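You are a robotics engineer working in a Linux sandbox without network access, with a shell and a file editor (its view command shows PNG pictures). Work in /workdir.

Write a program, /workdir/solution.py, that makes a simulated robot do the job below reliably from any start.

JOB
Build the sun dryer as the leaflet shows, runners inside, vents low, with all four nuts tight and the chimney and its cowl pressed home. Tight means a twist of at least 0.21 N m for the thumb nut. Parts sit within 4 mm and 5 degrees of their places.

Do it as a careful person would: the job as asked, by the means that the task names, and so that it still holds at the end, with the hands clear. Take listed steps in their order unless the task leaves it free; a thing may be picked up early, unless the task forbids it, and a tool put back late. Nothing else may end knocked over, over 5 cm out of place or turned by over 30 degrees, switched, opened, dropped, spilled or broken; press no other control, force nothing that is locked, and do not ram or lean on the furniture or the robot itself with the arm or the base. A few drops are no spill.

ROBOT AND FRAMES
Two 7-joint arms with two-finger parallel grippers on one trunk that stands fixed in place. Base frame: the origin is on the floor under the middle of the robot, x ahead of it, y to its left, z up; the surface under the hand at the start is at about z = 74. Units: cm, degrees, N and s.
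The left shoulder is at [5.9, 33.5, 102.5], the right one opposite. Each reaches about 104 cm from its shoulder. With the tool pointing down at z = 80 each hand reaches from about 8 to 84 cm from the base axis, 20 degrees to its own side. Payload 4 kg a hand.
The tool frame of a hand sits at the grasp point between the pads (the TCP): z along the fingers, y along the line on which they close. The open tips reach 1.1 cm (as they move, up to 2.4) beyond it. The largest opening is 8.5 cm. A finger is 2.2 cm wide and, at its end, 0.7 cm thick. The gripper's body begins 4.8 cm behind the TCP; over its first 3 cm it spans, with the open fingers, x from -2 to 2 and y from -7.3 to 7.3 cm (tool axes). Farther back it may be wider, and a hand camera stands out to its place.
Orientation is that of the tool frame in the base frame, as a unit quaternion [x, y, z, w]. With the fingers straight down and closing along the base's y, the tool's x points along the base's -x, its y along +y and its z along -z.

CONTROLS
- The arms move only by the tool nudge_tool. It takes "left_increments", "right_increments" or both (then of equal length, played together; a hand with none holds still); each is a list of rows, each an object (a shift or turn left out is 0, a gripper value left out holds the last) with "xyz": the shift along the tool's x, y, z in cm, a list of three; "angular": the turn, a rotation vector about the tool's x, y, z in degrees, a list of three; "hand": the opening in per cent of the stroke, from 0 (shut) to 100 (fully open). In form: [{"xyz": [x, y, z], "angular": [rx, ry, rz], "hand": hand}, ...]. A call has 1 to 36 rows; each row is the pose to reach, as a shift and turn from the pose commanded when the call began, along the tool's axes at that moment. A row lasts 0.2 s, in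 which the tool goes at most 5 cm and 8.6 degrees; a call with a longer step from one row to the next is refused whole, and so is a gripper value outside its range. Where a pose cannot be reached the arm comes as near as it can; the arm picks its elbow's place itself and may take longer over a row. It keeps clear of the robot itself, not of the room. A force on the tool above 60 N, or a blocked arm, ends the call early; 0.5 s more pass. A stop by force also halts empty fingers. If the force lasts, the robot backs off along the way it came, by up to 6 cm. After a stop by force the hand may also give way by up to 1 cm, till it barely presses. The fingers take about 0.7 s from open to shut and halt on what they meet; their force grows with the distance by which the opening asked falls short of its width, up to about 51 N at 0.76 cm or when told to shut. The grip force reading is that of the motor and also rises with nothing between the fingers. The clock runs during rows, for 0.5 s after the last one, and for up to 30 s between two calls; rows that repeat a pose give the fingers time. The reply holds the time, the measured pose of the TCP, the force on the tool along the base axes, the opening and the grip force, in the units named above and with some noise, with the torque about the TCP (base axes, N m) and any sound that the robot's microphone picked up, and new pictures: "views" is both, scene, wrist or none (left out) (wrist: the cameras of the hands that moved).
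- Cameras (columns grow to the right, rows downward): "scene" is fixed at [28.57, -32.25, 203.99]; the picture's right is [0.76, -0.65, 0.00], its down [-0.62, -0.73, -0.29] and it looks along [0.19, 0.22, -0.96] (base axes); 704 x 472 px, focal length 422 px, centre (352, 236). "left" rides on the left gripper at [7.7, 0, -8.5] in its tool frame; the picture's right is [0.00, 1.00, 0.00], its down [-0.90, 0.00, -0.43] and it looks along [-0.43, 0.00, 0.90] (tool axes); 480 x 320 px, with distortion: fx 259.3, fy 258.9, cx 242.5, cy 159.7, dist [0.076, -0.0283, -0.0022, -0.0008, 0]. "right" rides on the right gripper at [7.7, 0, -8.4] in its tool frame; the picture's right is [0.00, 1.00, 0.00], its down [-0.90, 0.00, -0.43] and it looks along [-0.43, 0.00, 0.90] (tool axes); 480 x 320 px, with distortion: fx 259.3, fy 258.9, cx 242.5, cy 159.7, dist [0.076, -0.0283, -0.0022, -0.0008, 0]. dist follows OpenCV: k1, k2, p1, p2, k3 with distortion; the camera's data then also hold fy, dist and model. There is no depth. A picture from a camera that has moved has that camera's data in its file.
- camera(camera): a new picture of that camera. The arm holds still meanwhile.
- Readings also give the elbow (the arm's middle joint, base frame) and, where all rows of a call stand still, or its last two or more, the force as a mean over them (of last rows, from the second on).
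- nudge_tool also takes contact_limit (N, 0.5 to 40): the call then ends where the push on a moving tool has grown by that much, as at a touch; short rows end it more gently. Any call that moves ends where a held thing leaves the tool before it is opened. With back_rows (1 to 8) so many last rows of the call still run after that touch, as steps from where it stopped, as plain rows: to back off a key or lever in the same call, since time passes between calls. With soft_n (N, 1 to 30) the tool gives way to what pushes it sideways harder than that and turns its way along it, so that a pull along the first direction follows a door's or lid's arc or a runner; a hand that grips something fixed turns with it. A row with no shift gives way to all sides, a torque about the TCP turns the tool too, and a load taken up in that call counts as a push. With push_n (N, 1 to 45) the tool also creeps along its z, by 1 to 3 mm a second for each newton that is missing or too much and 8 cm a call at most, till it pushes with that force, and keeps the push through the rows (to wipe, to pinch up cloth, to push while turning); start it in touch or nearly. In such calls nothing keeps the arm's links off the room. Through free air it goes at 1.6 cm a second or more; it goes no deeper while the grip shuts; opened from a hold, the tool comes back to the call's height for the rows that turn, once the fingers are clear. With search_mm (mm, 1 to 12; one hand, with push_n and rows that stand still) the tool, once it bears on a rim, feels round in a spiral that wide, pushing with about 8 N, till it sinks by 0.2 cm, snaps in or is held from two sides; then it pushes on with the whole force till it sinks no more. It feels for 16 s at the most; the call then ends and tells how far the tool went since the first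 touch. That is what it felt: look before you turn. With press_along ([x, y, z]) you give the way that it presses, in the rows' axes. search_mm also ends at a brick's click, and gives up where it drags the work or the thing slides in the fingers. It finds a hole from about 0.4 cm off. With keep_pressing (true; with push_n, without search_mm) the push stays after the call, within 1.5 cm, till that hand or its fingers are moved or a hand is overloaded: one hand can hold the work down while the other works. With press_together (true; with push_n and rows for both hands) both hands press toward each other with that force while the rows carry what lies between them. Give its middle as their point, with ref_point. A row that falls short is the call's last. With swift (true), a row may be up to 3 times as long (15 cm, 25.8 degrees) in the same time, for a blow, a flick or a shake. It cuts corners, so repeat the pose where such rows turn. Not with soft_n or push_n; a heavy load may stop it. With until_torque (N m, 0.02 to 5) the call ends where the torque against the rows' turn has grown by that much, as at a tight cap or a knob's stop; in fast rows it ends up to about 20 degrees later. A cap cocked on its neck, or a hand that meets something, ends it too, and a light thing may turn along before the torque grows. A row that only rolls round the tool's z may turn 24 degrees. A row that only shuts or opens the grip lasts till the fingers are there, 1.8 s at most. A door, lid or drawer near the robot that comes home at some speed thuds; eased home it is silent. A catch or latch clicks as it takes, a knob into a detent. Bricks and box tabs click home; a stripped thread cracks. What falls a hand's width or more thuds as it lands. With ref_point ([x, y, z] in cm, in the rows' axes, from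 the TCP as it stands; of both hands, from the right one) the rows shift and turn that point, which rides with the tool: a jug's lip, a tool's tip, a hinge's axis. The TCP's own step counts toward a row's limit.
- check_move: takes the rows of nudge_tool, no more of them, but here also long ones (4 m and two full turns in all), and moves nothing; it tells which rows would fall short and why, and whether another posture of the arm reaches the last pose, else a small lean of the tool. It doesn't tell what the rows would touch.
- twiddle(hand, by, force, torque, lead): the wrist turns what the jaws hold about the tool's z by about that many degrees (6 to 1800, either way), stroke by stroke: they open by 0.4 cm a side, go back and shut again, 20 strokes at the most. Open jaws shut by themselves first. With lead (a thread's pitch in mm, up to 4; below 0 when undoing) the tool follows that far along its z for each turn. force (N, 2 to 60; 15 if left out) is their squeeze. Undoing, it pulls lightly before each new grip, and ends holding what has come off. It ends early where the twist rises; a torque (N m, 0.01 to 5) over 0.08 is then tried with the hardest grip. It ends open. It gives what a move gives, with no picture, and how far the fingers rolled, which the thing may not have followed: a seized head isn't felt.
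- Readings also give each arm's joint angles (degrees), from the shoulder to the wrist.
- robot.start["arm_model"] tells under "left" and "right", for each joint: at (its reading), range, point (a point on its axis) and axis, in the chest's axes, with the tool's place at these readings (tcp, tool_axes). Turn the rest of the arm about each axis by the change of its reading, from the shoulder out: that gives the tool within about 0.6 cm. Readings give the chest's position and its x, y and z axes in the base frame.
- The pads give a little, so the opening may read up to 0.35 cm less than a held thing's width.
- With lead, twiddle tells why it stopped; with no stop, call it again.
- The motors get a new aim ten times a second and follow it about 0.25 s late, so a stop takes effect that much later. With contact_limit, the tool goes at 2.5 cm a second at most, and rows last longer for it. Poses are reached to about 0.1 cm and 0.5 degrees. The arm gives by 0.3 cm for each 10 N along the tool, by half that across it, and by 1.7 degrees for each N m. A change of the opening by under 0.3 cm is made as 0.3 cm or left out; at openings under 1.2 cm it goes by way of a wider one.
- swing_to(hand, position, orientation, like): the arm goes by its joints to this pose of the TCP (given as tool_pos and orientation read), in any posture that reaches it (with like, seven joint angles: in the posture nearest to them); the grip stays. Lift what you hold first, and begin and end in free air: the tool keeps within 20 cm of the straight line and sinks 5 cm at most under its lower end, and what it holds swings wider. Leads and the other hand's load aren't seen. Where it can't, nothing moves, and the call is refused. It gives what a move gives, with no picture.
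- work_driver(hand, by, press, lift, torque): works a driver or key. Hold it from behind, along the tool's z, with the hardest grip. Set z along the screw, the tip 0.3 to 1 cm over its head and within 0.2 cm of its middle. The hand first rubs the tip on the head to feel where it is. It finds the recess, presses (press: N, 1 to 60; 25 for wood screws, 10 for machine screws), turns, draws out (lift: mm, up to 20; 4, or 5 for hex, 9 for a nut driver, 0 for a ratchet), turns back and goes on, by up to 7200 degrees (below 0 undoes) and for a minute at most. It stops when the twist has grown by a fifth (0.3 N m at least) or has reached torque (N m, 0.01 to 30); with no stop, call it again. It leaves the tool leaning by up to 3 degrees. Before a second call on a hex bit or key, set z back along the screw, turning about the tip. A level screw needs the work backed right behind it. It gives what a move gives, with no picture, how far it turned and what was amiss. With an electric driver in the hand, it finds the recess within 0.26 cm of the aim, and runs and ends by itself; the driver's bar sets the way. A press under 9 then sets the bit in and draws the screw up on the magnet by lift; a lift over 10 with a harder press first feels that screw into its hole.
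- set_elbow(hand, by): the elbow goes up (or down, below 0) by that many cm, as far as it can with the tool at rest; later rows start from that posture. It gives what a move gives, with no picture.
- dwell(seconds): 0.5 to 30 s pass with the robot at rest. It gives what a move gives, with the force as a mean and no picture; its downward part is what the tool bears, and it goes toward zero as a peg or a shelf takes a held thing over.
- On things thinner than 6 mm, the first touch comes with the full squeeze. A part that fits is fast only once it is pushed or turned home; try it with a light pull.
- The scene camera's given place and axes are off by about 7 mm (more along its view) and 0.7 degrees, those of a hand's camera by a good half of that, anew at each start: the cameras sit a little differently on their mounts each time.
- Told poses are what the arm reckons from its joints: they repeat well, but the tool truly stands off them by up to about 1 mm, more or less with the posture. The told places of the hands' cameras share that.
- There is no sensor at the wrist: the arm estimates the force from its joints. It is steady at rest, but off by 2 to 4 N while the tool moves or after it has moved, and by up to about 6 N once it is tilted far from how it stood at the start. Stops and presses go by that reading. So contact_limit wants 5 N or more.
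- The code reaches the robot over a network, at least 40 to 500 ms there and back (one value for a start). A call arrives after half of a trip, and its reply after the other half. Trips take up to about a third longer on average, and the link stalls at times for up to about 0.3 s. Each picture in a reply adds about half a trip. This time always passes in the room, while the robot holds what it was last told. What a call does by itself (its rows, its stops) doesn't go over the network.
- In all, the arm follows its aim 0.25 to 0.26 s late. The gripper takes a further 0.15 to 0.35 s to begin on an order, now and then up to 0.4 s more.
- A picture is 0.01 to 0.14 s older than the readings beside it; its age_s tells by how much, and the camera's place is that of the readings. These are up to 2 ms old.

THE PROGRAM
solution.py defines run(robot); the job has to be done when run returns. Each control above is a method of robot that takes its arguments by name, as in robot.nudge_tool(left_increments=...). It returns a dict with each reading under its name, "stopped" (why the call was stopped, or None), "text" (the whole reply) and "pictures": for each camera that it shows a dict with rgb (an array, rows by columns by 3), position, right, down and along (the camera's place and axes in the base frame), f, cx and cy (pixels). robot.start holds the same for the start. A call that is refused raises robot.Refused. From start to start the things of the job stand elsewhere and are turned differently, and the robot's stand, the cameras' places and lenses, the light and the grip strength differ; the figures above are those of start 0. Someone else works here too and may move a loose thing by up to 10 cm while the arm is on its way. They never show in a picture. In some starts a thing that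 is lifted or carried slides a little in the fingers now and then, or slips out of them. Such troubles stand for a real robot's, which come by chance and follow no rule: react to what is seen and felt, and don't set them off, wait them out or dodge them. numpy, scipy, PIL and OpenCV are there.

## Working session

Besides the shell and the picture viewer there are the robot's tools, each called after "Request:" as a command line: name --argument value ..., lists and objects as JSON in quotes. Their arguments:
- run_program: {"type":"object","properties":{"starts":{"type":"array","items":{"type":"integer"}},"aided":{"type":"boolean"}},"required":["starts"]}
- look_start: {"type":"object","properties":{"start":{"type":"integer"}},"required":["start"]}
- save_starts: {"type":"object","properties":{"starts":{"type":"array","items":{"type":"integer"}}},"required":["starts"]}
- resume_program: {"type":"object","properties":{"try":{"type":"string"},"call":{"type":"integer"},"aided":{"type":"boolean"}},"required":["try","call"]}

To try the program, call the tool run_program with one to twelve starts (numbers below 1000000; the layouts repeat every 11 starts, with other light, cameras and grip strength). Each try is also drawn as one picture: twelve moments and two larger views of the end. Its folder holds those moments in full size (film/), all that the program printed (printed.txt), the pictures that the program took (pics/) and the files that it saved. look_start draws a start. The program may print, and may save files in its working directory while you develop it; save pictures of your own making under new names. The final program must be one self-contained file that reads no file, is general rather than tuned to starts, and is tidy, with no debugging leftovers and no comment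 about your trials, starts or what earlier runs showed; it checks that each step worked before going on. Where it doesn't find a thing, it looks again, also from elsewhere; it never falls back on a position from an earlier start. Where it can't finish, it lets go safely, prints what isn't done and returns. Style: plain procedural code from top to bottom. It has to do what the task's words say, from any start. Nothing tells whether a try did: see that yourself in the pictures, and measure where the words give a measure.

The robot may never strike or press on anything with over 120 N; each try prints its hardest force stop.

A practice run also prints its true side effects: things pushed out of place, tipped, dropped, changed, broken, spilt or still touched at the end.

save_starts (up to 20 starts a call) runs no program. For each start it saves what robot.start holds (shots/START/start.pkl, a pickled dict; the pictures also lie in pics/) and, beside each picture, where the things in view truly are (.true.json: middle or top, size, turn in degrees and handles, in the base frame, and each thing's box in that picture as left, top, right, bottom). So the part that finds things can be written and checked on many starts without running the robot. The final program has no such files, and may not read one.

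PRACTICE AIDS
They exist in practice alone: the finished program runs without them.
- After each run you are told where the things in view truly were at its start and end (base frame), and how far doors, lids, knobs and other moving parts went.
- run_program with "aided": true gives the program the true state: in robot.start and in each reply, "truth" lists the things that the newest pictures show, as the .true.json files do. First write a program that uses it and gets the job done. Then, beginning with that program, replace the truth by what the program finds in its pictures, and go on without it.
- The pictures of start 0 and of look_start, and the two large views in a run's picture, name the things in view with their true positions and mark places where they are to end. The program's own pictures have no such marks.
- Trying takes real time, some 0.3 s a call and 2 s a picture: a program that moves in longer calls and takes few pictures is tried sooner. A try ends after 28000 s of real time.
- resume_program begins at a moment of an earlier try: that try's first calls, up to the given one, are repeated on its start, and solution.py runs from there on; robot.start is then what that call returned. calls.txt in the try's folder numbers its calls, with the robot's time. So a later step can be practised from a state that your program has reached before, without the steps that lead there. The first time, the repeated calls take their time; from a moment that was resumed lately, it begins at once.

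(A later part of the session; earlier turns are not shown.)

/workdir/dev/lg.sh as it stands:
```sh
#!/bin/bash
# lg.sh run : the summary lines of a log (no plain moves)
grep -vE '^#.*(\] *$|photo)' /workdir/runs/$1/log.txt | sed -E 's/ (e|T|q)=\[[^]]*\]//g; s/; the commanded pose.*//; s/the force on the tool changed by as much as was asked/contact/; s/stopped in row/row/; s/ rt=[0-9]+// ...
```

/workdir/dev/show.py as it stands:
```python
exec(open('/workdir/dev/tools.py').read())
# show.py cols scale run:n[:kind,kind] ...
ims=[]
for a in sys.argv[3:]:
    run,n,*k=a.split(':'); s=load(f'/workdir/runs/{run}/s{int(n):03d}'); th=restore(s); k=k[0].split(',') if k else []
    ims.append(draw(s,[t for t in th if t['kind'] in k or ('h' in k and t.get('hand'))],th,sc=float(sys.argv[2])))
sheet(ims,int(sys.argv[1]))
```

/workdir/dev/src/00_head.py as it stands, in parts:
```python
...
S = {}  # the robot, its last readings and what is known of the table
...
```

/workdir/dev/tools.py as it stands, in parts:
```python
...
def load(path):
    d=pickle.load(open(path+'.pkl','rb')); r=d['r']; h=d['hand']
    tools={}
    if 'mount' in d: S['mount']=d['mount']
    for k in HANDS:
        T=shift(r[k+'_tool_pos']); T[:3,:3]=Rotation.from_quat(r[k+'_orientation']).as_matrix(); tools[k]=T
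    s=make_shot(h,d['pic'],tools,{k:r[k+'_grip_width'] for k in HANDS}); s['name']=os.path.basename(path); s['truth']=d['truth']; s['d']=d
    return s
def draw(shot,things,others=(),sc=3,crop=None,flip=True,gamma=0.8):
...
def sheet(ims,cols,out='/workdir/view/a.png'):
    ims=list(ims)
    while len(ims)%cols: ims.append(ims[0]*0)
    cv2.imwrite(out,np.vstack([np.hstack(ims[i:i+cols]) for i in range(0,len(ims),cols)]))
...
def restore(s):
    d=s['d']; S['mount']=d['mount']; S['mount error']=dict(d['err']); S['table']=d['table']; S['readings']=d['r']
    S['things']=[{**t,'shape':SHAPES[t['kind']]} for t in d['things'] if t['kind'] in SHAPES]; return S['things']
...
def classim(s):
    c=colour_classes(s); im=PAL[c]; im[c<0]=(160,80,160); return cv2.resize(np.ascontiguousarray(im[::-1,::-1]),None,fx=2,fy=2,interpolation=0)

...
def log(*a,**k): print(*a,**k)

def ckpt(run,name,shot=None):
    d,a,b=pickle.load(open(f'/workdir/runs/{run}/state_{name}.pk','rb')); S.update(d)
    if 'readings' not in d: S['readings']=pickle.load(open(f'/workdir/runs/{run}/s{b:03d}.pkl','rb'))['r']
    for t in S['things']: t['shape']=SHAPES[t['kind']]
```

```bash
cd /workdir; for r in 27 23 24; do echo == $r; grep -E 'DEVDROP|stray |FOUND|LOST|photo|cannot get|HANDOVER|offered|shown|PLAN' runs/023_start$r/log.txt | tac | sed '/DEVDROP/q' | tac | cut -c1-130 | sed -E 's/#[0-9]+ photo //' | tr '\n' ';' | cut -c1-1100; echo; done; dev/lg.sh 023_start27 220 | grep -B4 -A2 'cannot get'; dev/lg.sh 023_start23 170 | grep -v '^#' | sed -n '/DEVDROP vented/,/placed/p'
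```

```text
== 27
DEVDROP screen [ 66.03 -28.96  94.56];right s067;right s068;stray screen 2 179.4 ['0.93/369/71', '0.93/369/71'] [ 67.34 -28.05  82.87] 2;right s069;FOUND AGAIN screen 3 0.91 [ 67.35 -28.04  82.87] tip 71 True;right s070;right s071;FOUND AGAIN screen 2 0.80 [ 67.37 -28.08  82.84] tip 71 True;right s072;right s073;FOUND AGAIN screen 2 0.91 [ 67.36 -28.07  82.82] tip 71 True;right s074;right s075;FOUND AGAIN screen 2 0.86 [ 67.3  -28.09  82.78] tip 71 True;right s076;right s077;FOUND AGAIN screen 2 0.92 [ 67.36 -28.06  82.79] tip 71 True;right s078;right s079;FOUND AGAIN screen 2 0.90 [ 67.33 -28.08  82.8 ] tip 71 True;right s080;right s081;FOUND AGAIN screen 2 0.86 [ 67.33 -28.03  82.83] tip 71 True;

== 23
DEVDROP chimney [ 51.52 -16.37  96.68];right s107;right s108;stray chimney 2 0.1 ['0.64/41/92', '0.64/40/92', '0.64/39/92', '0.62/36/92', '0.45/7/92'] [ 31.77 -11.09  84.78] 14;right s109;stray chimney 3 0.0 ['0.40/2/92', '0.27/-2/92', '0.17/-4/92', '0.17/-4/180', '0.21/-8/92'] [ 33.14 -37.86  89.93] 14;right s110;stray chimney 4 -0.2 ['0.00/0/180', '0.00/0/0', '0.00/-2/92', '0.06/-5/92', '0.06/-6/92'] [60.4  -0.68 93.15] 14;right s111;stray chimney 5 0.1 ['0.32/-11/92', '0.10/-33/92', '0.17/-39/92', '0.06/-39/180', '0.18/-45/92'] [ 31.46 -27.87  93.74] 14;LOST chimney 5 0.23 [ 31.77 -11.09  84.78] tip 92 True;left s112;left s113;left s114;left s115;left s116;right s117;right s118;right s119;right s120;right s121;stray chimney 10 0.5 ['0.48/21/92', '0.46/16/92', '0.46/14/92', '0.39/-7/92', '0.38/-7/92'] [ 23.24 -23.76  80.9 ] 14;right s122;right s123;stray chimney 2 1.9 ['0.58/22/92', '0.63/18/92', '0.64/18/92', '0.56/19/92', '0.68/13/0'] [ 61.93 -27.87  85.32] 14;right s124;stray chimney 3 0.1 ['0.34/-4/92', '0.35/-10/92', '0.30/-15/179', '0.27/-16/92',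 '0.24/-17/92'] [68.6   8.32 9

== 24
DEVDROP end wall [ 55.54 -27.17  93.23];right s037;right s038;stray end wall 2 216.6 ['0.94/202/95', '0.94/199/85', '0.66/121/95', '0.61/104/85'] [ 57.18 -24.44  77.83] 4;right s039;FOUND AGAIN end wall 3 0.80 [ 57.21 -24.43  77.85] tip 96 True;left s040;right s041;FOUND AGAIN end wall 2 0.87 [ 57.22 -24.5   77.71] tip 95 True;left s042;right s043;FOUND AGAIN end wall 2 0.79 [ 57.24 -24.56  77.74] tip 95 True;left s044;right s045;FOUND AGAIN end wall 2 0.84 [ 57.21 -24.56  77.75] tip 95 True;left s046;right s047;FOUND AGAIN end wall 2 0.88 [ 57.2  -24.57  77.77] tip 95 True;left s048;right s049;FOUND AGAIN end wall 2 0.84 [ 57.21 -24.54  77.73] tip 95 True;left s050;right s051;FOUND AGAIN end wall 2 0.79 [ 57.25 -24.52  77.73] tip 94 True;left s052;right s053;FOUND AGAIN end wall 2 0.83 [ 57.2  -24.55  77.72] tip 94 True;

CHECKPOINT 3 call 179
PLAN heat plate transfer left 0.6 slant 0 (0.6, 2.1, 0.75, 0.0)
pre-grasp heat plate 0.96 152.0 [ 0.1 -0.07 -0. -0.02 0. 0.01]
#186 t=380.2 travel/travel/park r nudge n=14 p=[64.04, -17.89, 92.11] F=[-1.8, -1.4, -0.2] w=2.09 row 1 (left hand): the held thing left the tool
TROUBLE the right hand cannot get out of the way
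FOUND AGAIN heat plate 2 0.87 [71.07 31. 74. ] tip 0 False
PLAN heat plate transfer left 0.7 slant 0 (0.6, 2.1, 0.75, 0.0)
DEVDROP vented wall [72.39 -9.3 88.67]
TROUBLE dev drop
stray vented wall 2 180.2 ['0.88/297/90', '0.88/297/90', '0.66/145/90', '0.66/144/90'] [72.83 -7.76 76.97] 4
FOUND AGAIN vented wall 3 0.93 [72.79 -7.9 76.92] tip 90 True
PLAN vented wall pick_to_hand_over right 2.6 slant 0 (1.5, 3.0, 0.75, 1.0)
pre-grasp vented wall 0.76 163.0 [-0.08 -0.05 0.01 0.13 0.1 0.11]
second look 0.87 370.0 [-0.05 -0.15 -0.02 -0.87 0.24 -0.04]
TROUBLE the fingers closed to 0.0 cm on the vented wall
PLAN vented wall pick_to_hand_over left 8.7 slant 50 (0.6, np.float64(2.6840920030342046), 0.35, 4.166666666666666)
pre-grasp vented wall 0.84 174.0 [ 0.04 0.06 -0.16 0.67 0.75 0.44]
HANDOVER vented wall left 0.0 90.19923548633513
shown 0.59 [ -5.81 -0.01 26.37 -178.78 0.04 -21.02]
HANDOVER vented wall left 0.3 76.39070834494791
shown 0.84 [-0.01 -0. -0.1 0.06 0.23 -0.05]
offered 0.91 92.0 [ 0.05 -0.03 0.03 -0.18 0.26 -0.04]
in hand 2 0.86 218.0 [-0.11 -0.02 -0.3 0.27 0.9 -0.13] host 0.97 all 0.84 [-0.05 0.05 -0.01 0.03 0.02 -0.02]
peek 0.91 [-0. -0.01 -0.03 0.11 0.15 -0.07]
lowered False [ 0.04 -0.04 0.11 0.15 0.26 0.06]
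placed 0.60 48.0 [-0. 0.01 0.01 -0.03 0. 0.12]
```

```bash
cd /workdir && grep -A8 'second look 0.87 370' runs/023_start23/log.txt | sed -E 's/ (T|q)=\[[^]]*\]//g' | cut -c1-220; sed -n '/DEVDROP chimney/,$p' runs/023_start23/log.txt | grep -E 'heard|FOUND|LOST|PLAN|pre-grasp' | sed -E 's/ (T|q|e)=\[[^]]*\]//g' | cut -c1-150 | head; python3 dev/show.py 4 1 023_start23:107 023_start23:109 023_start23:112 023_start23:116 023_start23:117 023_start23:121 023_start27:69:screen 023_start24:39:end\ wall
```

```text
second look 0.87 370.0 [-0.05 -0.15 -0.02 -0.87  0.24 -0.04]
#169 t=349.2 rt=544 travel/travel/set_opening r nudge n=1  p=[62.17, -10.79, 87.0] e=[0.0, 0.02, -0.11, -0.0, 0.0, -0.0] F=[0.4, 0.0, 0.8] w=6.48 
#170 t=352.7 rt=547 look_before_grasp/travel/travel r nudge n=14  p=[72.03, -7.87, 86.03] e=[-0.06, 0.01, 0.01, -0.23, -0.02, -0.21] F=[-0.6, -0.7, 1.8] w=6.48 
#171 photo right s049
#172 t=354.0 rt=549 fetch/pick_up/grip r nudge n=3  p=[71.62, -7.97, 82.54] e=[0.03, -0.07, 0.11, 0.25, 0.14, 0.27] F=[0.4, 0.7, 2.4] w=2.99 
#173 t=356.4 rt=551 fetch/pick_up/grip r nudge n=8 {'contact_limit': 9} p=[71.63, -7.85, 79.52] e=[0.04, 0.05, 0.49, -0.07, -0.02, -0.05] F=[-1.0, -0.8, 9.5] w=2.99 
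#174 t=357.6 rt=553 fetch/pick_up/grip r nudge n=3  p=[72.03, -7.74, 79.53] e=[-0.06, 0.14, 0.51, 0.01, 0.06, -0.05] F=[-3.9, -2.4, 13.9] w=3.02 
#175 t=359.0 rt=555 pick_up/grip/set_opening r nudge n=1  p=[72.3, -7.78, 79.57] e=[0.27, -0.04, 0.04, 0.01, -0.81, -0.0] F=[-2.6, -1.3, 12.1] w=0.0 
#176 t=360.7 rt=557 pick_up/grip/set_opening r nudge n=1  p=[72.27, -7.79, 79.56] e=[-0.03, -0.01, -0.01, 0.0, 0.0, -0.0] F=[-0.9, 0.0, -0.1] w=2.99 
LOST chimney 5 0.23 [ 31.77 -11.09  84.78] tip 92 True
LOST chimney 5 0.21 [ 61.93 -27.87  85.32] tip 92 True
LOST chimney 5 0.23 [ 61.58 -27.46  85.58] tip 92 True
LOST chimney 5 0.23 [ 57.24 -22.97  85.24] tip 92 True
LOST chimney 5 0.29 [ 61.87 -27.69  85.35] tip 92 True
FOUND AGAIN chimney 5 0.57 [31.38 11.8  94.78] tip 92 True
PLAN chimney transfer left 4.0 slant 32 (3.2, 4.7, 0.75, 0.0)
pre-grasp chimney 0.02 108.0 [-0.01 -0.11  0.2   1.21  0.02  0.04]
LOST chimney 7 0.43 [ 23.31 -21.4   78.43] tip 91 True
LOST chimney 5 0.24 [ 57.12 -22.7   85.43] tip 92 True
```

View /workdir/view/a.png

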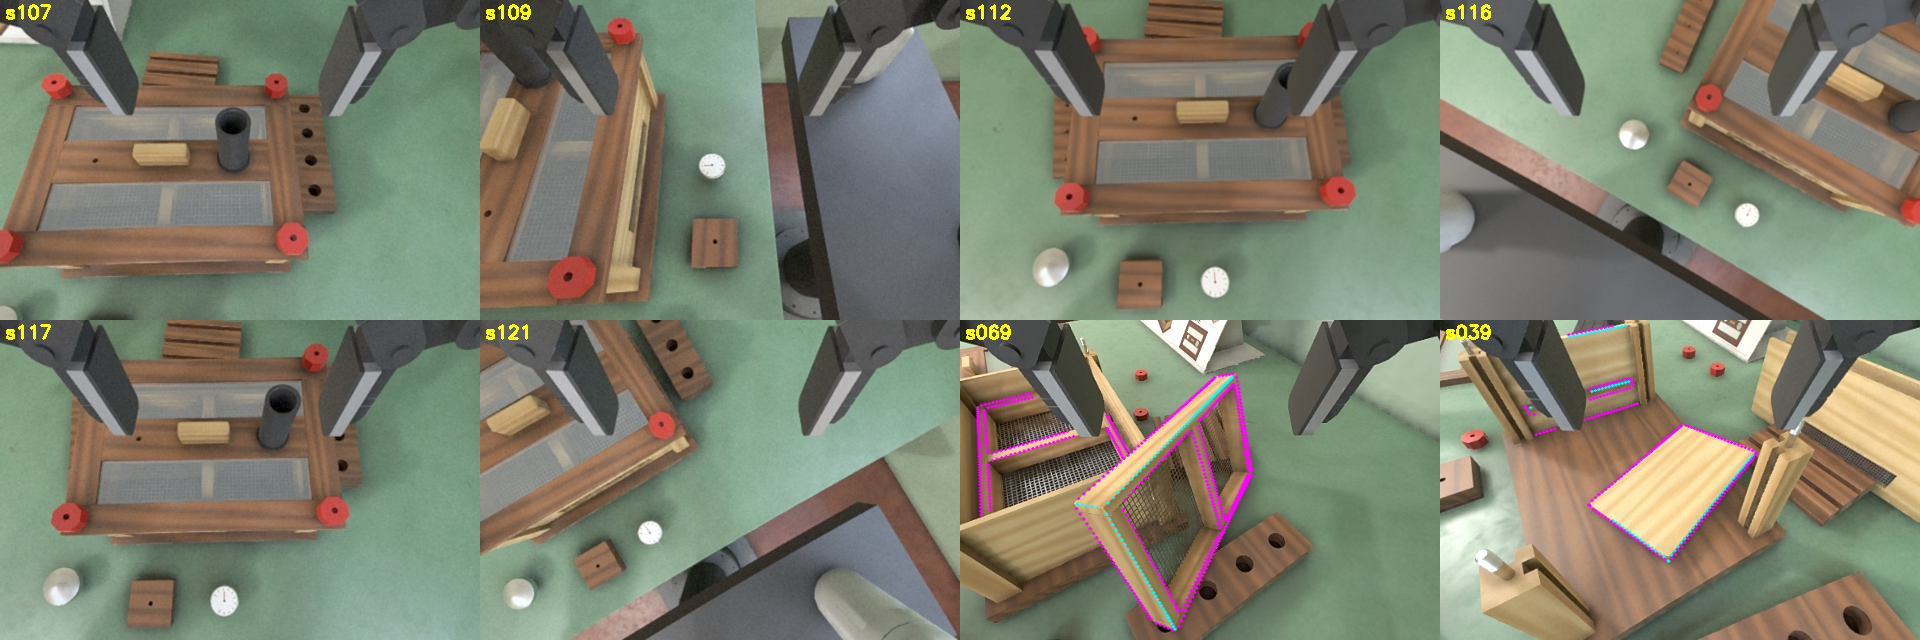

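```bash
cd /workdir; cat > dev/t.py <<'EOF'
exec(open('/workdir/dev/tools.py').read())
ims=[]
for run,n in(('023_start23',107),('023_start23',117),('023_start31',None),('023_start28',None)):
    ckpt(run,'0'); f=f'/workdir/runs/{run}/s{n:03d}' if n else sorted(glob.glob(f'/workdir/runs/{run}/s[0-9]*.pkl'))[-4][:-4]
    s=load(f); th=restore(s)
    rgb=cv2.GaussianBlur(s["rgb"], (0, 0), 0.7)[::2, ::2] + 1; c=classim(s); br=np.log(rgb/S['green'][s['hand']]).mean(2)
    ims+=[draw(s,[],th,sc=1),c,cv2.applyColorMap(cv2.resize(((br[::-1,::-1]+1.25)*102).clip(0,255).astype(np.uint8),(480,320)),cv2.COLORMAP_JET)]
sheet(ims,3)
EOF
python3 dev/t.py
```

```text
(no output)
```

View /workdir/view/a.png

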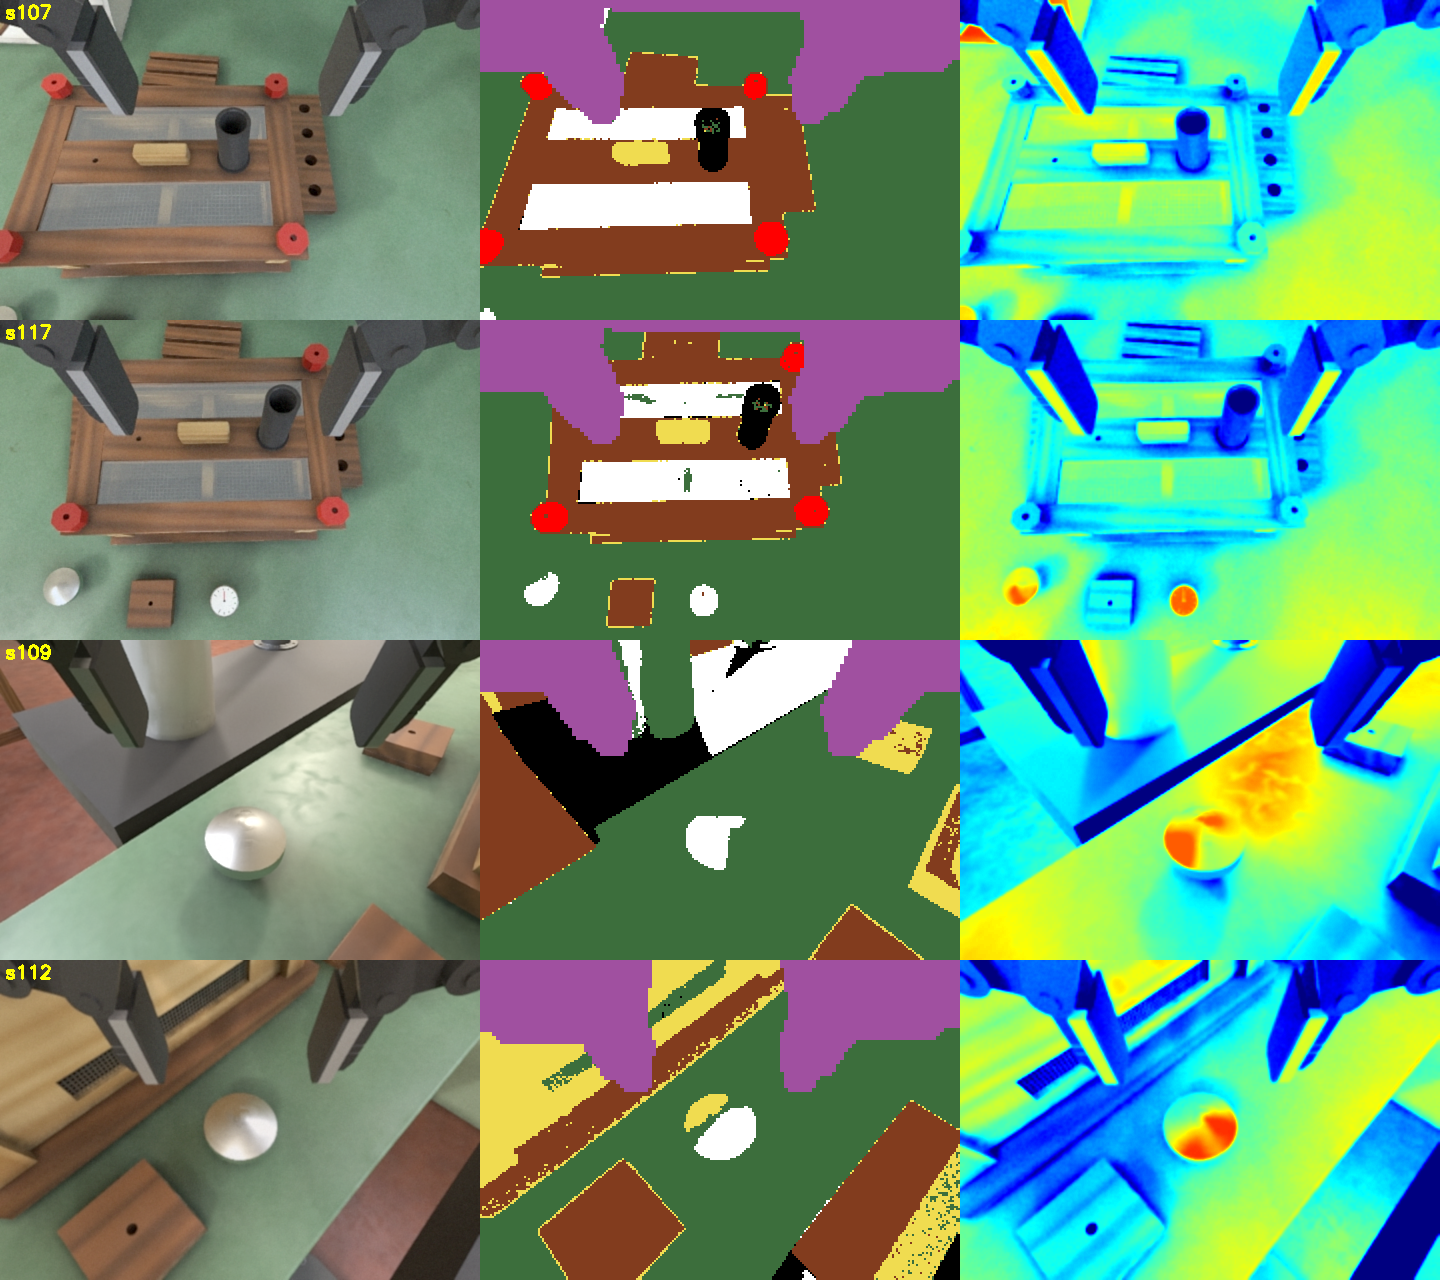

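```bash
cd /workdir; wc -l dev/src/*; cat dev/build.sh; cat dev/d.py; cat dev/m3.py
```

```text
    26 dev/src/00_head.py
    65 dev/src/10_poses.py
   118 dev/src/20_shapes.py
   127 dev/src/30_models.py
   190 dev/src/40_vision.py
   192 dev/src/45_search.py
    89 dev/src/47_strays.py
   332 dev/src/50_arm.py
   212 dev/src/60_survey.py
   228 dev/src/65_grasps.py
   169 dev/src/70_handling.py
   172 dev/src/75_placing.py
   148 dev/src/80_steps.py
  2068 total
#!/bin/bash
# build.sh [main.py] : sources (+ debug + a dev main); without a main the log lines are stripped
cd /workdir
if [ -n "$1" ]; then cat dev/src/*.py dev/debug.py "$@" > solution.py; else cat dev/src/*.py | grep -vE '^\s*log\(' > solution.py; fi
python3 -c "compile(open('/workdir/solution.py').read(),'s','exec')"
DROPS.update({5:{'screen':0.6,'nut':0.6,'cowl':0.5},6:{'post':0.4,'lid':0.6,'thermometer':0.5},1:{'vented wall':0.3,'heat plate':0.7,'chimney':0.8},2:{'end wall':0.7,'vented wall':0.6}})
# stress: let go of parts on the way (dev only)
DROPS={}
def _layout():
    B=[(49.2,-9.9),(51.4,-8.7),(50,-15),(49.8,-14.2),(50,-15.01),(55,-13.4),(49.3,-15.3),(50.3,-9.4),(51,-6.4),(45.2,-19.5),(55.6,-20.7)]
    C=[(42,-35.4),(32.7,-23.9),(31,-44.4),(30.6,-11.9),(34.8,-10.2),(45.4,-41),(32,-30.1),(31,-19.7),(32.7,-16.6),(24,-29.4),(37.2,-47.2)]
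    if 'L' not in S:
        c=next(t for t in S['things'] if t['kind']=='chimney')['pose'][:2,3]
        S['L']=int(np.argmin(np.linalg.norm(np.array(B)-S['base']['pose'][:2,3],axis=1)+np.linalg.norm(np.array(C)-c,axis=1)))
    return S['L']
_travel=travel
def travel(hand,goal,width=None,make_way=True):
    t=held(hand)
    if t and _tb.extract_stack()[-2].name=='install':
        todo=DROPS.get(_layout(),{})
        if t['kind'] in todo:
            share=todo.pop(t['kind']); plan=plan_way(hand,goal,opening_of(hand))
            if plan and plan[2]>4:
                way=sum(plan[0],[]); follow(hand,way[:max(1,int(len(way)*share))]); log('DEVDROP',t['kind'],where(t)[:3,3])
                set_opening(hand,t['width']+1); command('dwell',seconds=0.5); set_opening(hand,0); raise Trouble('dev drop')
            todo[t['kind']]=share
    return _travel(hand,goal,width,make_way)
```

```bash
cd /workdir; cat dev/src/00_head.py dev/src/10_poses.py dev/src/20_shapes.py dev/src/30_models.py
```

```text
"""Builds the sun dryer with two arms.

Every part is found in the hand cameras' pictures and measured by fitting the edges of its model; it is measured
once more in the hand before it is put in, and checked in its place afterwards.
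Poses are 4 x 4 matrices; units are cm, degrees and N.
"""
import collections
import functools
import itertools

import cv2
import numpy as np
from scipy import ndimage
from scipy.spatial.transform import Rotation
from scipy.stats import qmc

HANDS = ("left", "right")
OTHER = {"left": "right", "right": "left"}
X, Y, Z = np.eye(3)
S = {}  # the robot, its last readings and what is known of the table


class Trouble(Exception):
    """A step did not go as planned; the caller looks again and retries."""


# ---------------------------------------------------------------- poses

def shift(*v):
    T = np.eye(4)
    T[:3, 3] = v[0] if len(v) == 1 else v
    return T


def turn(axis, degrees=1.0):
    T = np.eye(4)
    T[:3, :3] = Rotation.from_rotvec(np.asarray(axis, float) * degrees, degrees=True).as_matrix()
    return T


def frame(origin, z, x):
    """The pose at origin with this z axis and its x axis as near to x as can be."""
    z = unit(z)
    x = unit(x - np.dot(x, z) * z)
    T = shift(origin)
    T[:3, :3] = np.stack([x, np.cross(z, x), z], 1)
    return T


def inv(T):
    return np.linalg.inv(T)


def unit(v):
    return v / np.maximum(np.linalg.norm(v, axis=-1, keepdims=True), 1e-9)


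def apply(T, points):
    return np.asarray(points, float) @ T[:3, :3].T + T[:3, 3]


def rotvec(T):
    return Rotation.from_matrix(T[:3, :3]).as_rotvec(degrees=True)


def heading(T):
    return np.degrees(np.arctan2(T[1, 0], T[0, 0]))


def angle(a, b):
    return np.degrees(np.arccos(np.clip(np.dot(unit(a), unit(b)), -1, 1)))


def apart(A, B):
    """Distance and angle between two poses."""
    return np.linalg.norm(A[:3, 3] - B[:3, 3]), np.linalg.norm(rotvec(inv(A) @ B))


def raised(T, dz):
    return shift(0, 0, dz) @ T


def twist(v):
    """The pose for a shift v[:3] and a turn v[3:] in radians."""
    return shift(v[:3]) @ turn(np.degrees(v[3:]))


def untwist(T):
    return np.r_[T[:3, 3], np.radians(rotvec(T))]


# ---------------------------------------------------------------- shapes
# A shape has edges and solids. An edge sample is a row: point, tangent, the normals of its two faces, and a radius
# if it lies on the outline of a cylinder (the point is then on the axis). A solid is a row: middle, half sizes,
# whether it is round, and its colour.

PLAIN, DARK, LIGHT, BLACK, RED, WHITE = range(6)


def edge(a, b, n1, n2, step=0.5):
    a, b = np.array(a, float), np.array(b, float)
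    length = np.linalg.norm(b - a)
    count = max(2, int(length / step))
    return [np.r_[a + (b - a) * (i + 1) / (count + 1), (b - a) / length, n1, n2, 0] for i in range(count)]


def prism(outline, z0, z1, step=0.5):
    """Edges of an upright prism; the outline runs anticlockwise."""
    points = np.c_[np.array(outline, float), np.zeros(len(outline))]
    normals = unit(np.cross(np.roll(points, -1, 0) - points, Z))
    rows = []
    for i, (a, b) in enumerate(zip(points, np.roll(points, -1, 0))):
        rows += edge(a + z1 * Z, b + z1 * Z, Z, normals[i], step) + edge(a + z0 * Z, b + z0 * Z, -Z, normals[i], step)
        if np.cross(normals[i - 1], normals[i])[2] > 0:
            rows += edge(a + z0 * Z, a + z1 * Z, normals[i - 1], normals[i], step)
    return rows


def rectangle(x0, x1, y0, y1):
    return [(x0, y0), (x1, y0), (x1, y1), (x0, y1)]


def polygon(radius, count, x=0.0, y=0.0):
    turns = (np.arange(count) + 0.5) * 2 * np.pi / count
    return np.c_[x + radius * np.cos(turns), y + radius * np.sin(turns)]


def opening(outline, z, step=0.5, up=Z):
    """The rim of a hole in a flat face."""
    points = np.c_[np.array(outline, float), np.full(len(outline), z)]
    return [row for a, b in zip(points, np.roll(points, -1, 0)) for row in edge(a, b, up, 0 * Z, step)]


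def ring(radius, z, face, x=0.0, y=0.0, hole=False, count=24):
    rows = []
    for out in np.c_[polygon(1, count), np.zeros(count)]:
        rows.append(np.r_[np.array([x, y, z]) + radius * out, np.cross(Z, out), face, 0 * Z if hole else out, 0])
    return rows


def solid(x0, x1, y0, y1, z0, z1, colour=PLAIN, is_round=0):
    return [(x0 + x1) / 2, (y0 + y1) / 2, (z0 + z1) / 2, (x1 - x0) / 2, (y1 - y0) / 2, (z1 - z0) / 2, is_round, colour]


def disc(radius, z0, z1, colour=PLAIN):
    return solid(-radius, radius, -radius, radius, z0, z1, colour, 1)


def box(x0, x1, y0, y1, z0, z1, colour=PLAIN, step=0.5):
    return prism(rectangle(x0, x1, y0, y1), z0, z1, step), [solid(x0, x1, y0, y1, z0, z1, colour)]


def cylinder(radius, z0, z1, colour=PLAIN, step=0.25, count=24):
    rows = ring(radius, z1, Z, count=count) + ring(radius, z0, -Z, count=count)
    for side in (-1, 1):
        rows += [np.r_[row[:12], side * radius] for row in edge(z0 * Z, z1 * Z, 0 * Z, 0 * Z, step)]
    return rows, [disc(radius, z0, z1, colour)]


def corners(row):
    outline = polygon(row[3], 12) if row[6] else np.array(rectangle(-row[3], row[3], -row[4], row[4]))
    return row[:3] + np.array([(x, y, z) for z in (-row[5], row[5]) for x, y in outline])


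def skeleton(solids, step=1.0):
    """Points along the edges of the solids, for finding collisions."""
    points = []
    for row in solids:
        low, high = np.split(corners(row), 2)
        for a, b in itertools.chain(zip(low, high), zip(low, np.roll(low, 1, 0)), zip(high, np.roll(high, 1, 0))):
            points += list(np.linspace(a, b, 2 + int(np.linalg.norm(b - a) / step)))
    return np.unique(np.round(points, 3), axis=0).reshape(-1, 3)


def shape(*pieces):
    solids = np.array([row for _, rows in pieces for row in rows], float).reshape(-1, 8)
    points = skeleton(solids)
    return {"edges": np.array([row for rows, _ in pieces for row in rows]).reshape(-1, 13), "solids": solids, "points": points,
            "bounds": np.array([solid(*np.c_[points.min(0), points.max(0)].ravel())]),
            "middle": np.average(solids[:, :3], 0, solids[:, 3:6].prod(1))}


def distances(points, solids):
    """How far each point is from the nearest of the solids; below zero inside."""
    local = points[:, None] - solids[None, :, :3]
    over = np.abs(local) - solids[None, :, 3:6]
    radial = np.linalg.norm(local[..., :2], axis=2) - solids[None, :, 3]
    over[..., 0] = np.where(solids[:, 6] > 0, radial, over[..., 0])
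    over[..., 1] = np.where(solids[:, 6] > 0, -9, over[..., 1])
    return (np.linalg.norm(np.maximum(over, 0), axis=2) + np.minimum(over.max(2), 0)).min(1, initial=99)


def blocked(points, eye, solids, grow):
    """Which of the points are hidden from the eye by the solids, grown by so much."""
    half = solids[None, :, 3:6] + grow
    start = points[:, None] - solids[None, :, :3]
    way = (eye - points)[:, None] + 1e-9
    a, b = (-half - start) / way, (half - start) / way
    near, far = np.minimum(a, b).max(2), np.maximum(a, b).min(2)
    if solids[:, 6].any():
        square = (way[..., :2] ** 2).sum(2)
        middle = -(start[..., :2] * way[..., :2]).sum(2) / square
        spread = middle ** 2 - ((start[..., :2] ** 2).sum(2) - half[..., 0] ** 2) / square
        root = np.where(spread > 0, np.sqrt(np.abs(spread)), -1)
        near = np.where(solids[:, 6] > 0, np.maximum(near, middle - root), near)
        far = np.where(solids[:, 6] > 0, np.minimum(far, middle + root), far)
    return ((near < far) & (far > 0) & (near < 1)).any(1)


# ---------------------------------------------------------------- the hand and the kit

FULL_OPENING = 8.5
DOWN = turn(Y, 180)  # fingers straight down, the camera on the side of -x
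EIGHT_WAYS = [turn(Z, yaw)[:3, 0] for yaw in range(0, 360, 45)]
SOCKET_X, SOCKET_Y = 13.2, 9.2
CORNERS = ((-1, -1), (1, -1), (1, 1), (-1, 1))
BASE_HEIGHT, WALL_HEIGHT, RUNNER_TOP, SCREEN_HEIGHT, LID_THICKNESS, LID_HOLES = 2.4, 11.0, 4.4, 2.8, 1.2, 7.8
TENON, STUD, SPIGOT, CHIMNEY_HEIGHT, PLUG, STEM, STAND_HEIGHT = 1.7, 2.3, 1.0, 7.5, 1.2, 2.0, 1.2


def finger_tip(width):
    """How far the finger tips reach beyond the TCP; they swing forward as they close."""
    return 2.4 + 5.7 * (np.sqrt(1 - (width / 11.4 - 0.1) ** 2) - 1)


def hand_shape(width, with_wrist=True):
    return rounded_hand_shape(round(float(width), 1), with_wrist)


@functools.cache
def rounded_hand_shape(width, with_wrist):
    tip, gap = finger_tip(width), width / 2
    rows = [solid(-2, 2, -4.3, 4.3, -9, -4.8)]
    for y0, y1, half, z0, z1 in ((gap, gap + 0.7, 1.1, tip - 4, tip), (gap + 0.6, gap + 1.3, 0.8, tip - 4, tip - 0.6),
                                 (gap + 0.1, gap + 3.2, 1.4, tip - 5.5, tip - 3.3),
                                 (max(gap - 1, 0.1), gap + 3.4, 1.95, tip - 8, tip - 4.3),
                                 (0, max(gap + 3.2, 6.4), 1.95, -9.5, tip - 6.3)):
        rows += [solid(-half, half, y0, y1, z0, z1), solid(-half, half, -y1, -y0, z0, z1)]
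    if with_wrist:
        rows += [disc(3.9, -15, -8.5), disc(4.7, -35, -14), solid(-6.1, -3, -1.8, 1.8, -12.5, -8),
                 solid(3, 10.3, -1.8, 1.8, -12.5, -7.3), solid(3, 8.5, -4.8, 4.8, -18.5, -14)]
    return shape(([], rows))


def base_shape():
    sockets = [(opening(np.array(rectangle(-0.7, 0.7, -0.7, 0.7)) + (SOCKET_X * x, SOCKET_Y * y), 0, 0.25), []) for x, y in CORNERS]
    return shape(box(-15.5, 15.5, -11.5, 11.5, -2.0, 0, DARK, 0.7), *sockets)


def post_shape():
    """The origin is at the shoulder; the grooves face +x and +y."""
    side, groove, floor = 1.2, 0.34, 0.6
    outline = [(-side, -side), (side, -side), (side, -groove), (floor, -groove), (floor, groove), (side, groove),
               (side, side), (groove, side), (groove, floor), (-groove, floor), (-groove, side), (-side, side)]
    return shape((prism(outline, 0, WALL_HEIGHT, 0.4), [solid(-side, side, -side, side, 0, WALL_HEIGHT, LIGHT)]),
                 box(-0.68, 0.68, -0.68, 0.68, -TENON, 0, LIGHT, 0.4),
                 cylinder(0.265, WALL_HEIGHT, WALL_HEIGHT + STUD - 0.1, count=8))


def vented_wall_shape():
    """The origin is under the middle, as with an end wall; the vent is low."""
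    half, vent = 0.31, rectangle(-8, 8, 1.5, 3.5)
    rims = [row for y in (-half, half) for a, b in zip(vent, np.roll(vent, -1, 0))
            for row in edge((a[0], y, a[1]), (b[0], y, b[1]), np.sign(y) * Y, 0 * Z)]
    boards = [solid(x0, x1, -half, half, z0, z1, LIGHT) for x0, x1, z0, z1 in ((-12.5, 12.5, 3.5, WALL_HEIGHT), (-12.5, 12.5, 0, 1.5),
                                                                               (-12.5, -8, 1.5, 3.5), (8, 12.5, 1.5, 3.5))]
    return shape((prism(rectangle(-12.5, 12.5, -half, half), 0, WALL_HEIGHT) + rims, boards))


def screen_shape():
    fields = [(opening(rectangle(x0, x1, -7, 7), SCREEN_HEIGHT), []) for x0, x1 in ((-11.5, -0.7), (0.7, 11.5))]
    bars = [solid(*bar, 0, SCREEN_HEIGHT, LIGHT) for bar in ((-12.7, 12.7, -7.8, -7), (-12.7, 12.7, 7, 7.8), (-12.7, -11.5, -7, 7),
                                                            (-0.7, 0.7, -7, 7), (11.5, 12.7, -7, 7))]
    return shape((prism(rectangle(-12.7, 12.7, -7.8, 7.8), 0, SCREEN_HEIGHT), bars + [solid(-11.5, 11.5, -7, 7, 0, 0.2)]), *fields)


def lid_shape():
    top = LID_THICKNESS
    rims = opening(rectangle(-11.8, 11.8, -7.62, -2.6), top) + opening(rectangle(-11.8, 11.8, 2.6, 7.62), top)
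    rims += ring(1.52, top, Z, LID_HOLES, hole=True) + ring(0.28, top, Z, -LID_HOLES, hole=True, count=10)
    for x, y in CORNERS:
        rims += ring(0.4, top, Z, SOCKET_X * x, SOCKET_Y * y, hole=True, count=12)
    bars = [solid(*bar, 0, top, DARK) for bar in ((-15, 15, -10.8, -7.6), (-15, 15, 7.6, 10.8), (-15, -11.8, -7.6, 7.6),
                                                  (11.8, 15, -7.6, 7.6), (-11.8, 6.4, -2.6, 2.6), (9.2, 11.8, -2.6, 2.6))]
    return shape((prism(rectangle(-15, 15, -10.8, 10.8), 0, top) + rims, bars + [solid(-11.8, 11.8, -7.6, 7.6, 0.05, top - 0.2)]),
                 box(-2.78, 2.78, -0.78, 0.78, top, 3.7, LIGHT))


def cowl_shape():
    """The sides mirror the table, so only the rims of the faces are to be seen."""
    rims = ring(2.4, 3.15, Z, hole=True, count=40) + ring(2.4, 2.25, -Z, hole=True, count=40) + ring(1.25, 0, -Z, hole=True)
    return shape((rims, [disc(1.3, 0, PLUG), disc(1.6, PLUG, 2.25), disc(2.4, 2.25, 3.1),
                         disc(2.4, 3.1, 3.15, WHITE), disc(1.2, 3.15, 3.7, WHITE), disc(0.3, 3.7, 4.3, WHITE)]))


def thermometer_shape():
    rims = ring(1.82, 3.45, Z, hole=True, count=40) + ring(2, STEM, -Z, hole=True, count=40)
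    return shape((rims, [disc(2, STEM, 3.3), disc(1.82, 3.3, 3.45, WHITE)]), cylinder(0.2, 0, STEM, step=0.4, count=4))


def nut_shape():
    """The origin is under the boss; flats face x and y."""
    rims = ring(0.3, 1.7, Z, hole=True, count=10) + ring(0.3, 0, -Z, hole=True, count=10)
    return shape((prism(polygon(1.46, 8), 0.4, 1.7, 0.28) + rims, [disc(1.35, 0.4, 1.7, RED)]),
                 cylinder(0.8, 0, 0.4, RED, count=16))


SHAPES = {
    "base": base_shape(),
    "post": post_shape(),
    "end wall": shape(box(-8.5, 8.5, -0.31, 0.31, 0, WALL_HEIGHT, LIGHT), box(-7, 7, 0.3, 1.08, RUNNER_TOP - 1, RUNNER_TOP, DARK)),
    "vented wall": vented_wall_shape(),
    "heat plate": shape(box(-11.86, 11.86, -8.7, 8.7, 0, 0.2, BLACK), box(-3.48, 3.48, -0.3, 0.3, 0.2, 2.8, BLACK)),
    "screen": screen_shape(),
    "lid": lid_shape(),
    "nut": nut_shape(),
    "chimney": shape(cylinder(1.6, 0.4, CHIMNEY_HEIGHT, BLACK), cylinder(1.88, 0, 0.4, BLACK, 0.12), cylinder(1.5, -SPIGOT, 0, BLACK)),
    "cowl": cowl_shape(),
    "thermometer": thermometer_shape(),
    "post rack": shape(box(-3, 3, -11, 11, 0, 2.6, DARK)),
    "wall rack": shape(box(-7, 7, -6.8, 6.8, 0, 2.6, DARK)),
    "nut stand": shape(box(-10, 10, -2.2, 2.2, 0, STAND_HEIGHT, DARK), ([], [solid(x - 0.2, x + 0.2, -0.2, 0.2, 0, 2) for x in (-7.2, -2.4, 2.4, 7.2)])),
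    "block": shape(box(-3, 3, -3, 3, 0, 2.0, DARK)),
    "leaflet": shape((edge((0, -21, 0), (0, 21, 0), -X, 0 * Z, 1) + [row for y in (-21, 21) for row in edge((0, y, 0), (10.2, y, 27.9), -X, 0 * Z, 1)],
                      [solid(0, 1.6, -21, 21, 0, 0.3, WHITE)] + [solid(0.364 * z, 12, -21, 21, z, z + 4) for z in range(0, 28, 4)])),
}
FLAT_PARTS = ("heat plate", "screen", "lid")
SMALL_PARTS = ("nut", "chimney", "cowl", "thermometer")
# How far each of these may be tipped as it lies; the first two ways are the usual ones.
REST_TILTS = {"nut": (0, 180, 90), "chimney": (92, 0, 180), "cowl": (0, 63, 90, 155), "thermometer": (0, 47, 90, 180)}


def make_thing(kind, pose):
    return {"kind": kind, "shape": SHAPES[kind], "pose": pose}
```

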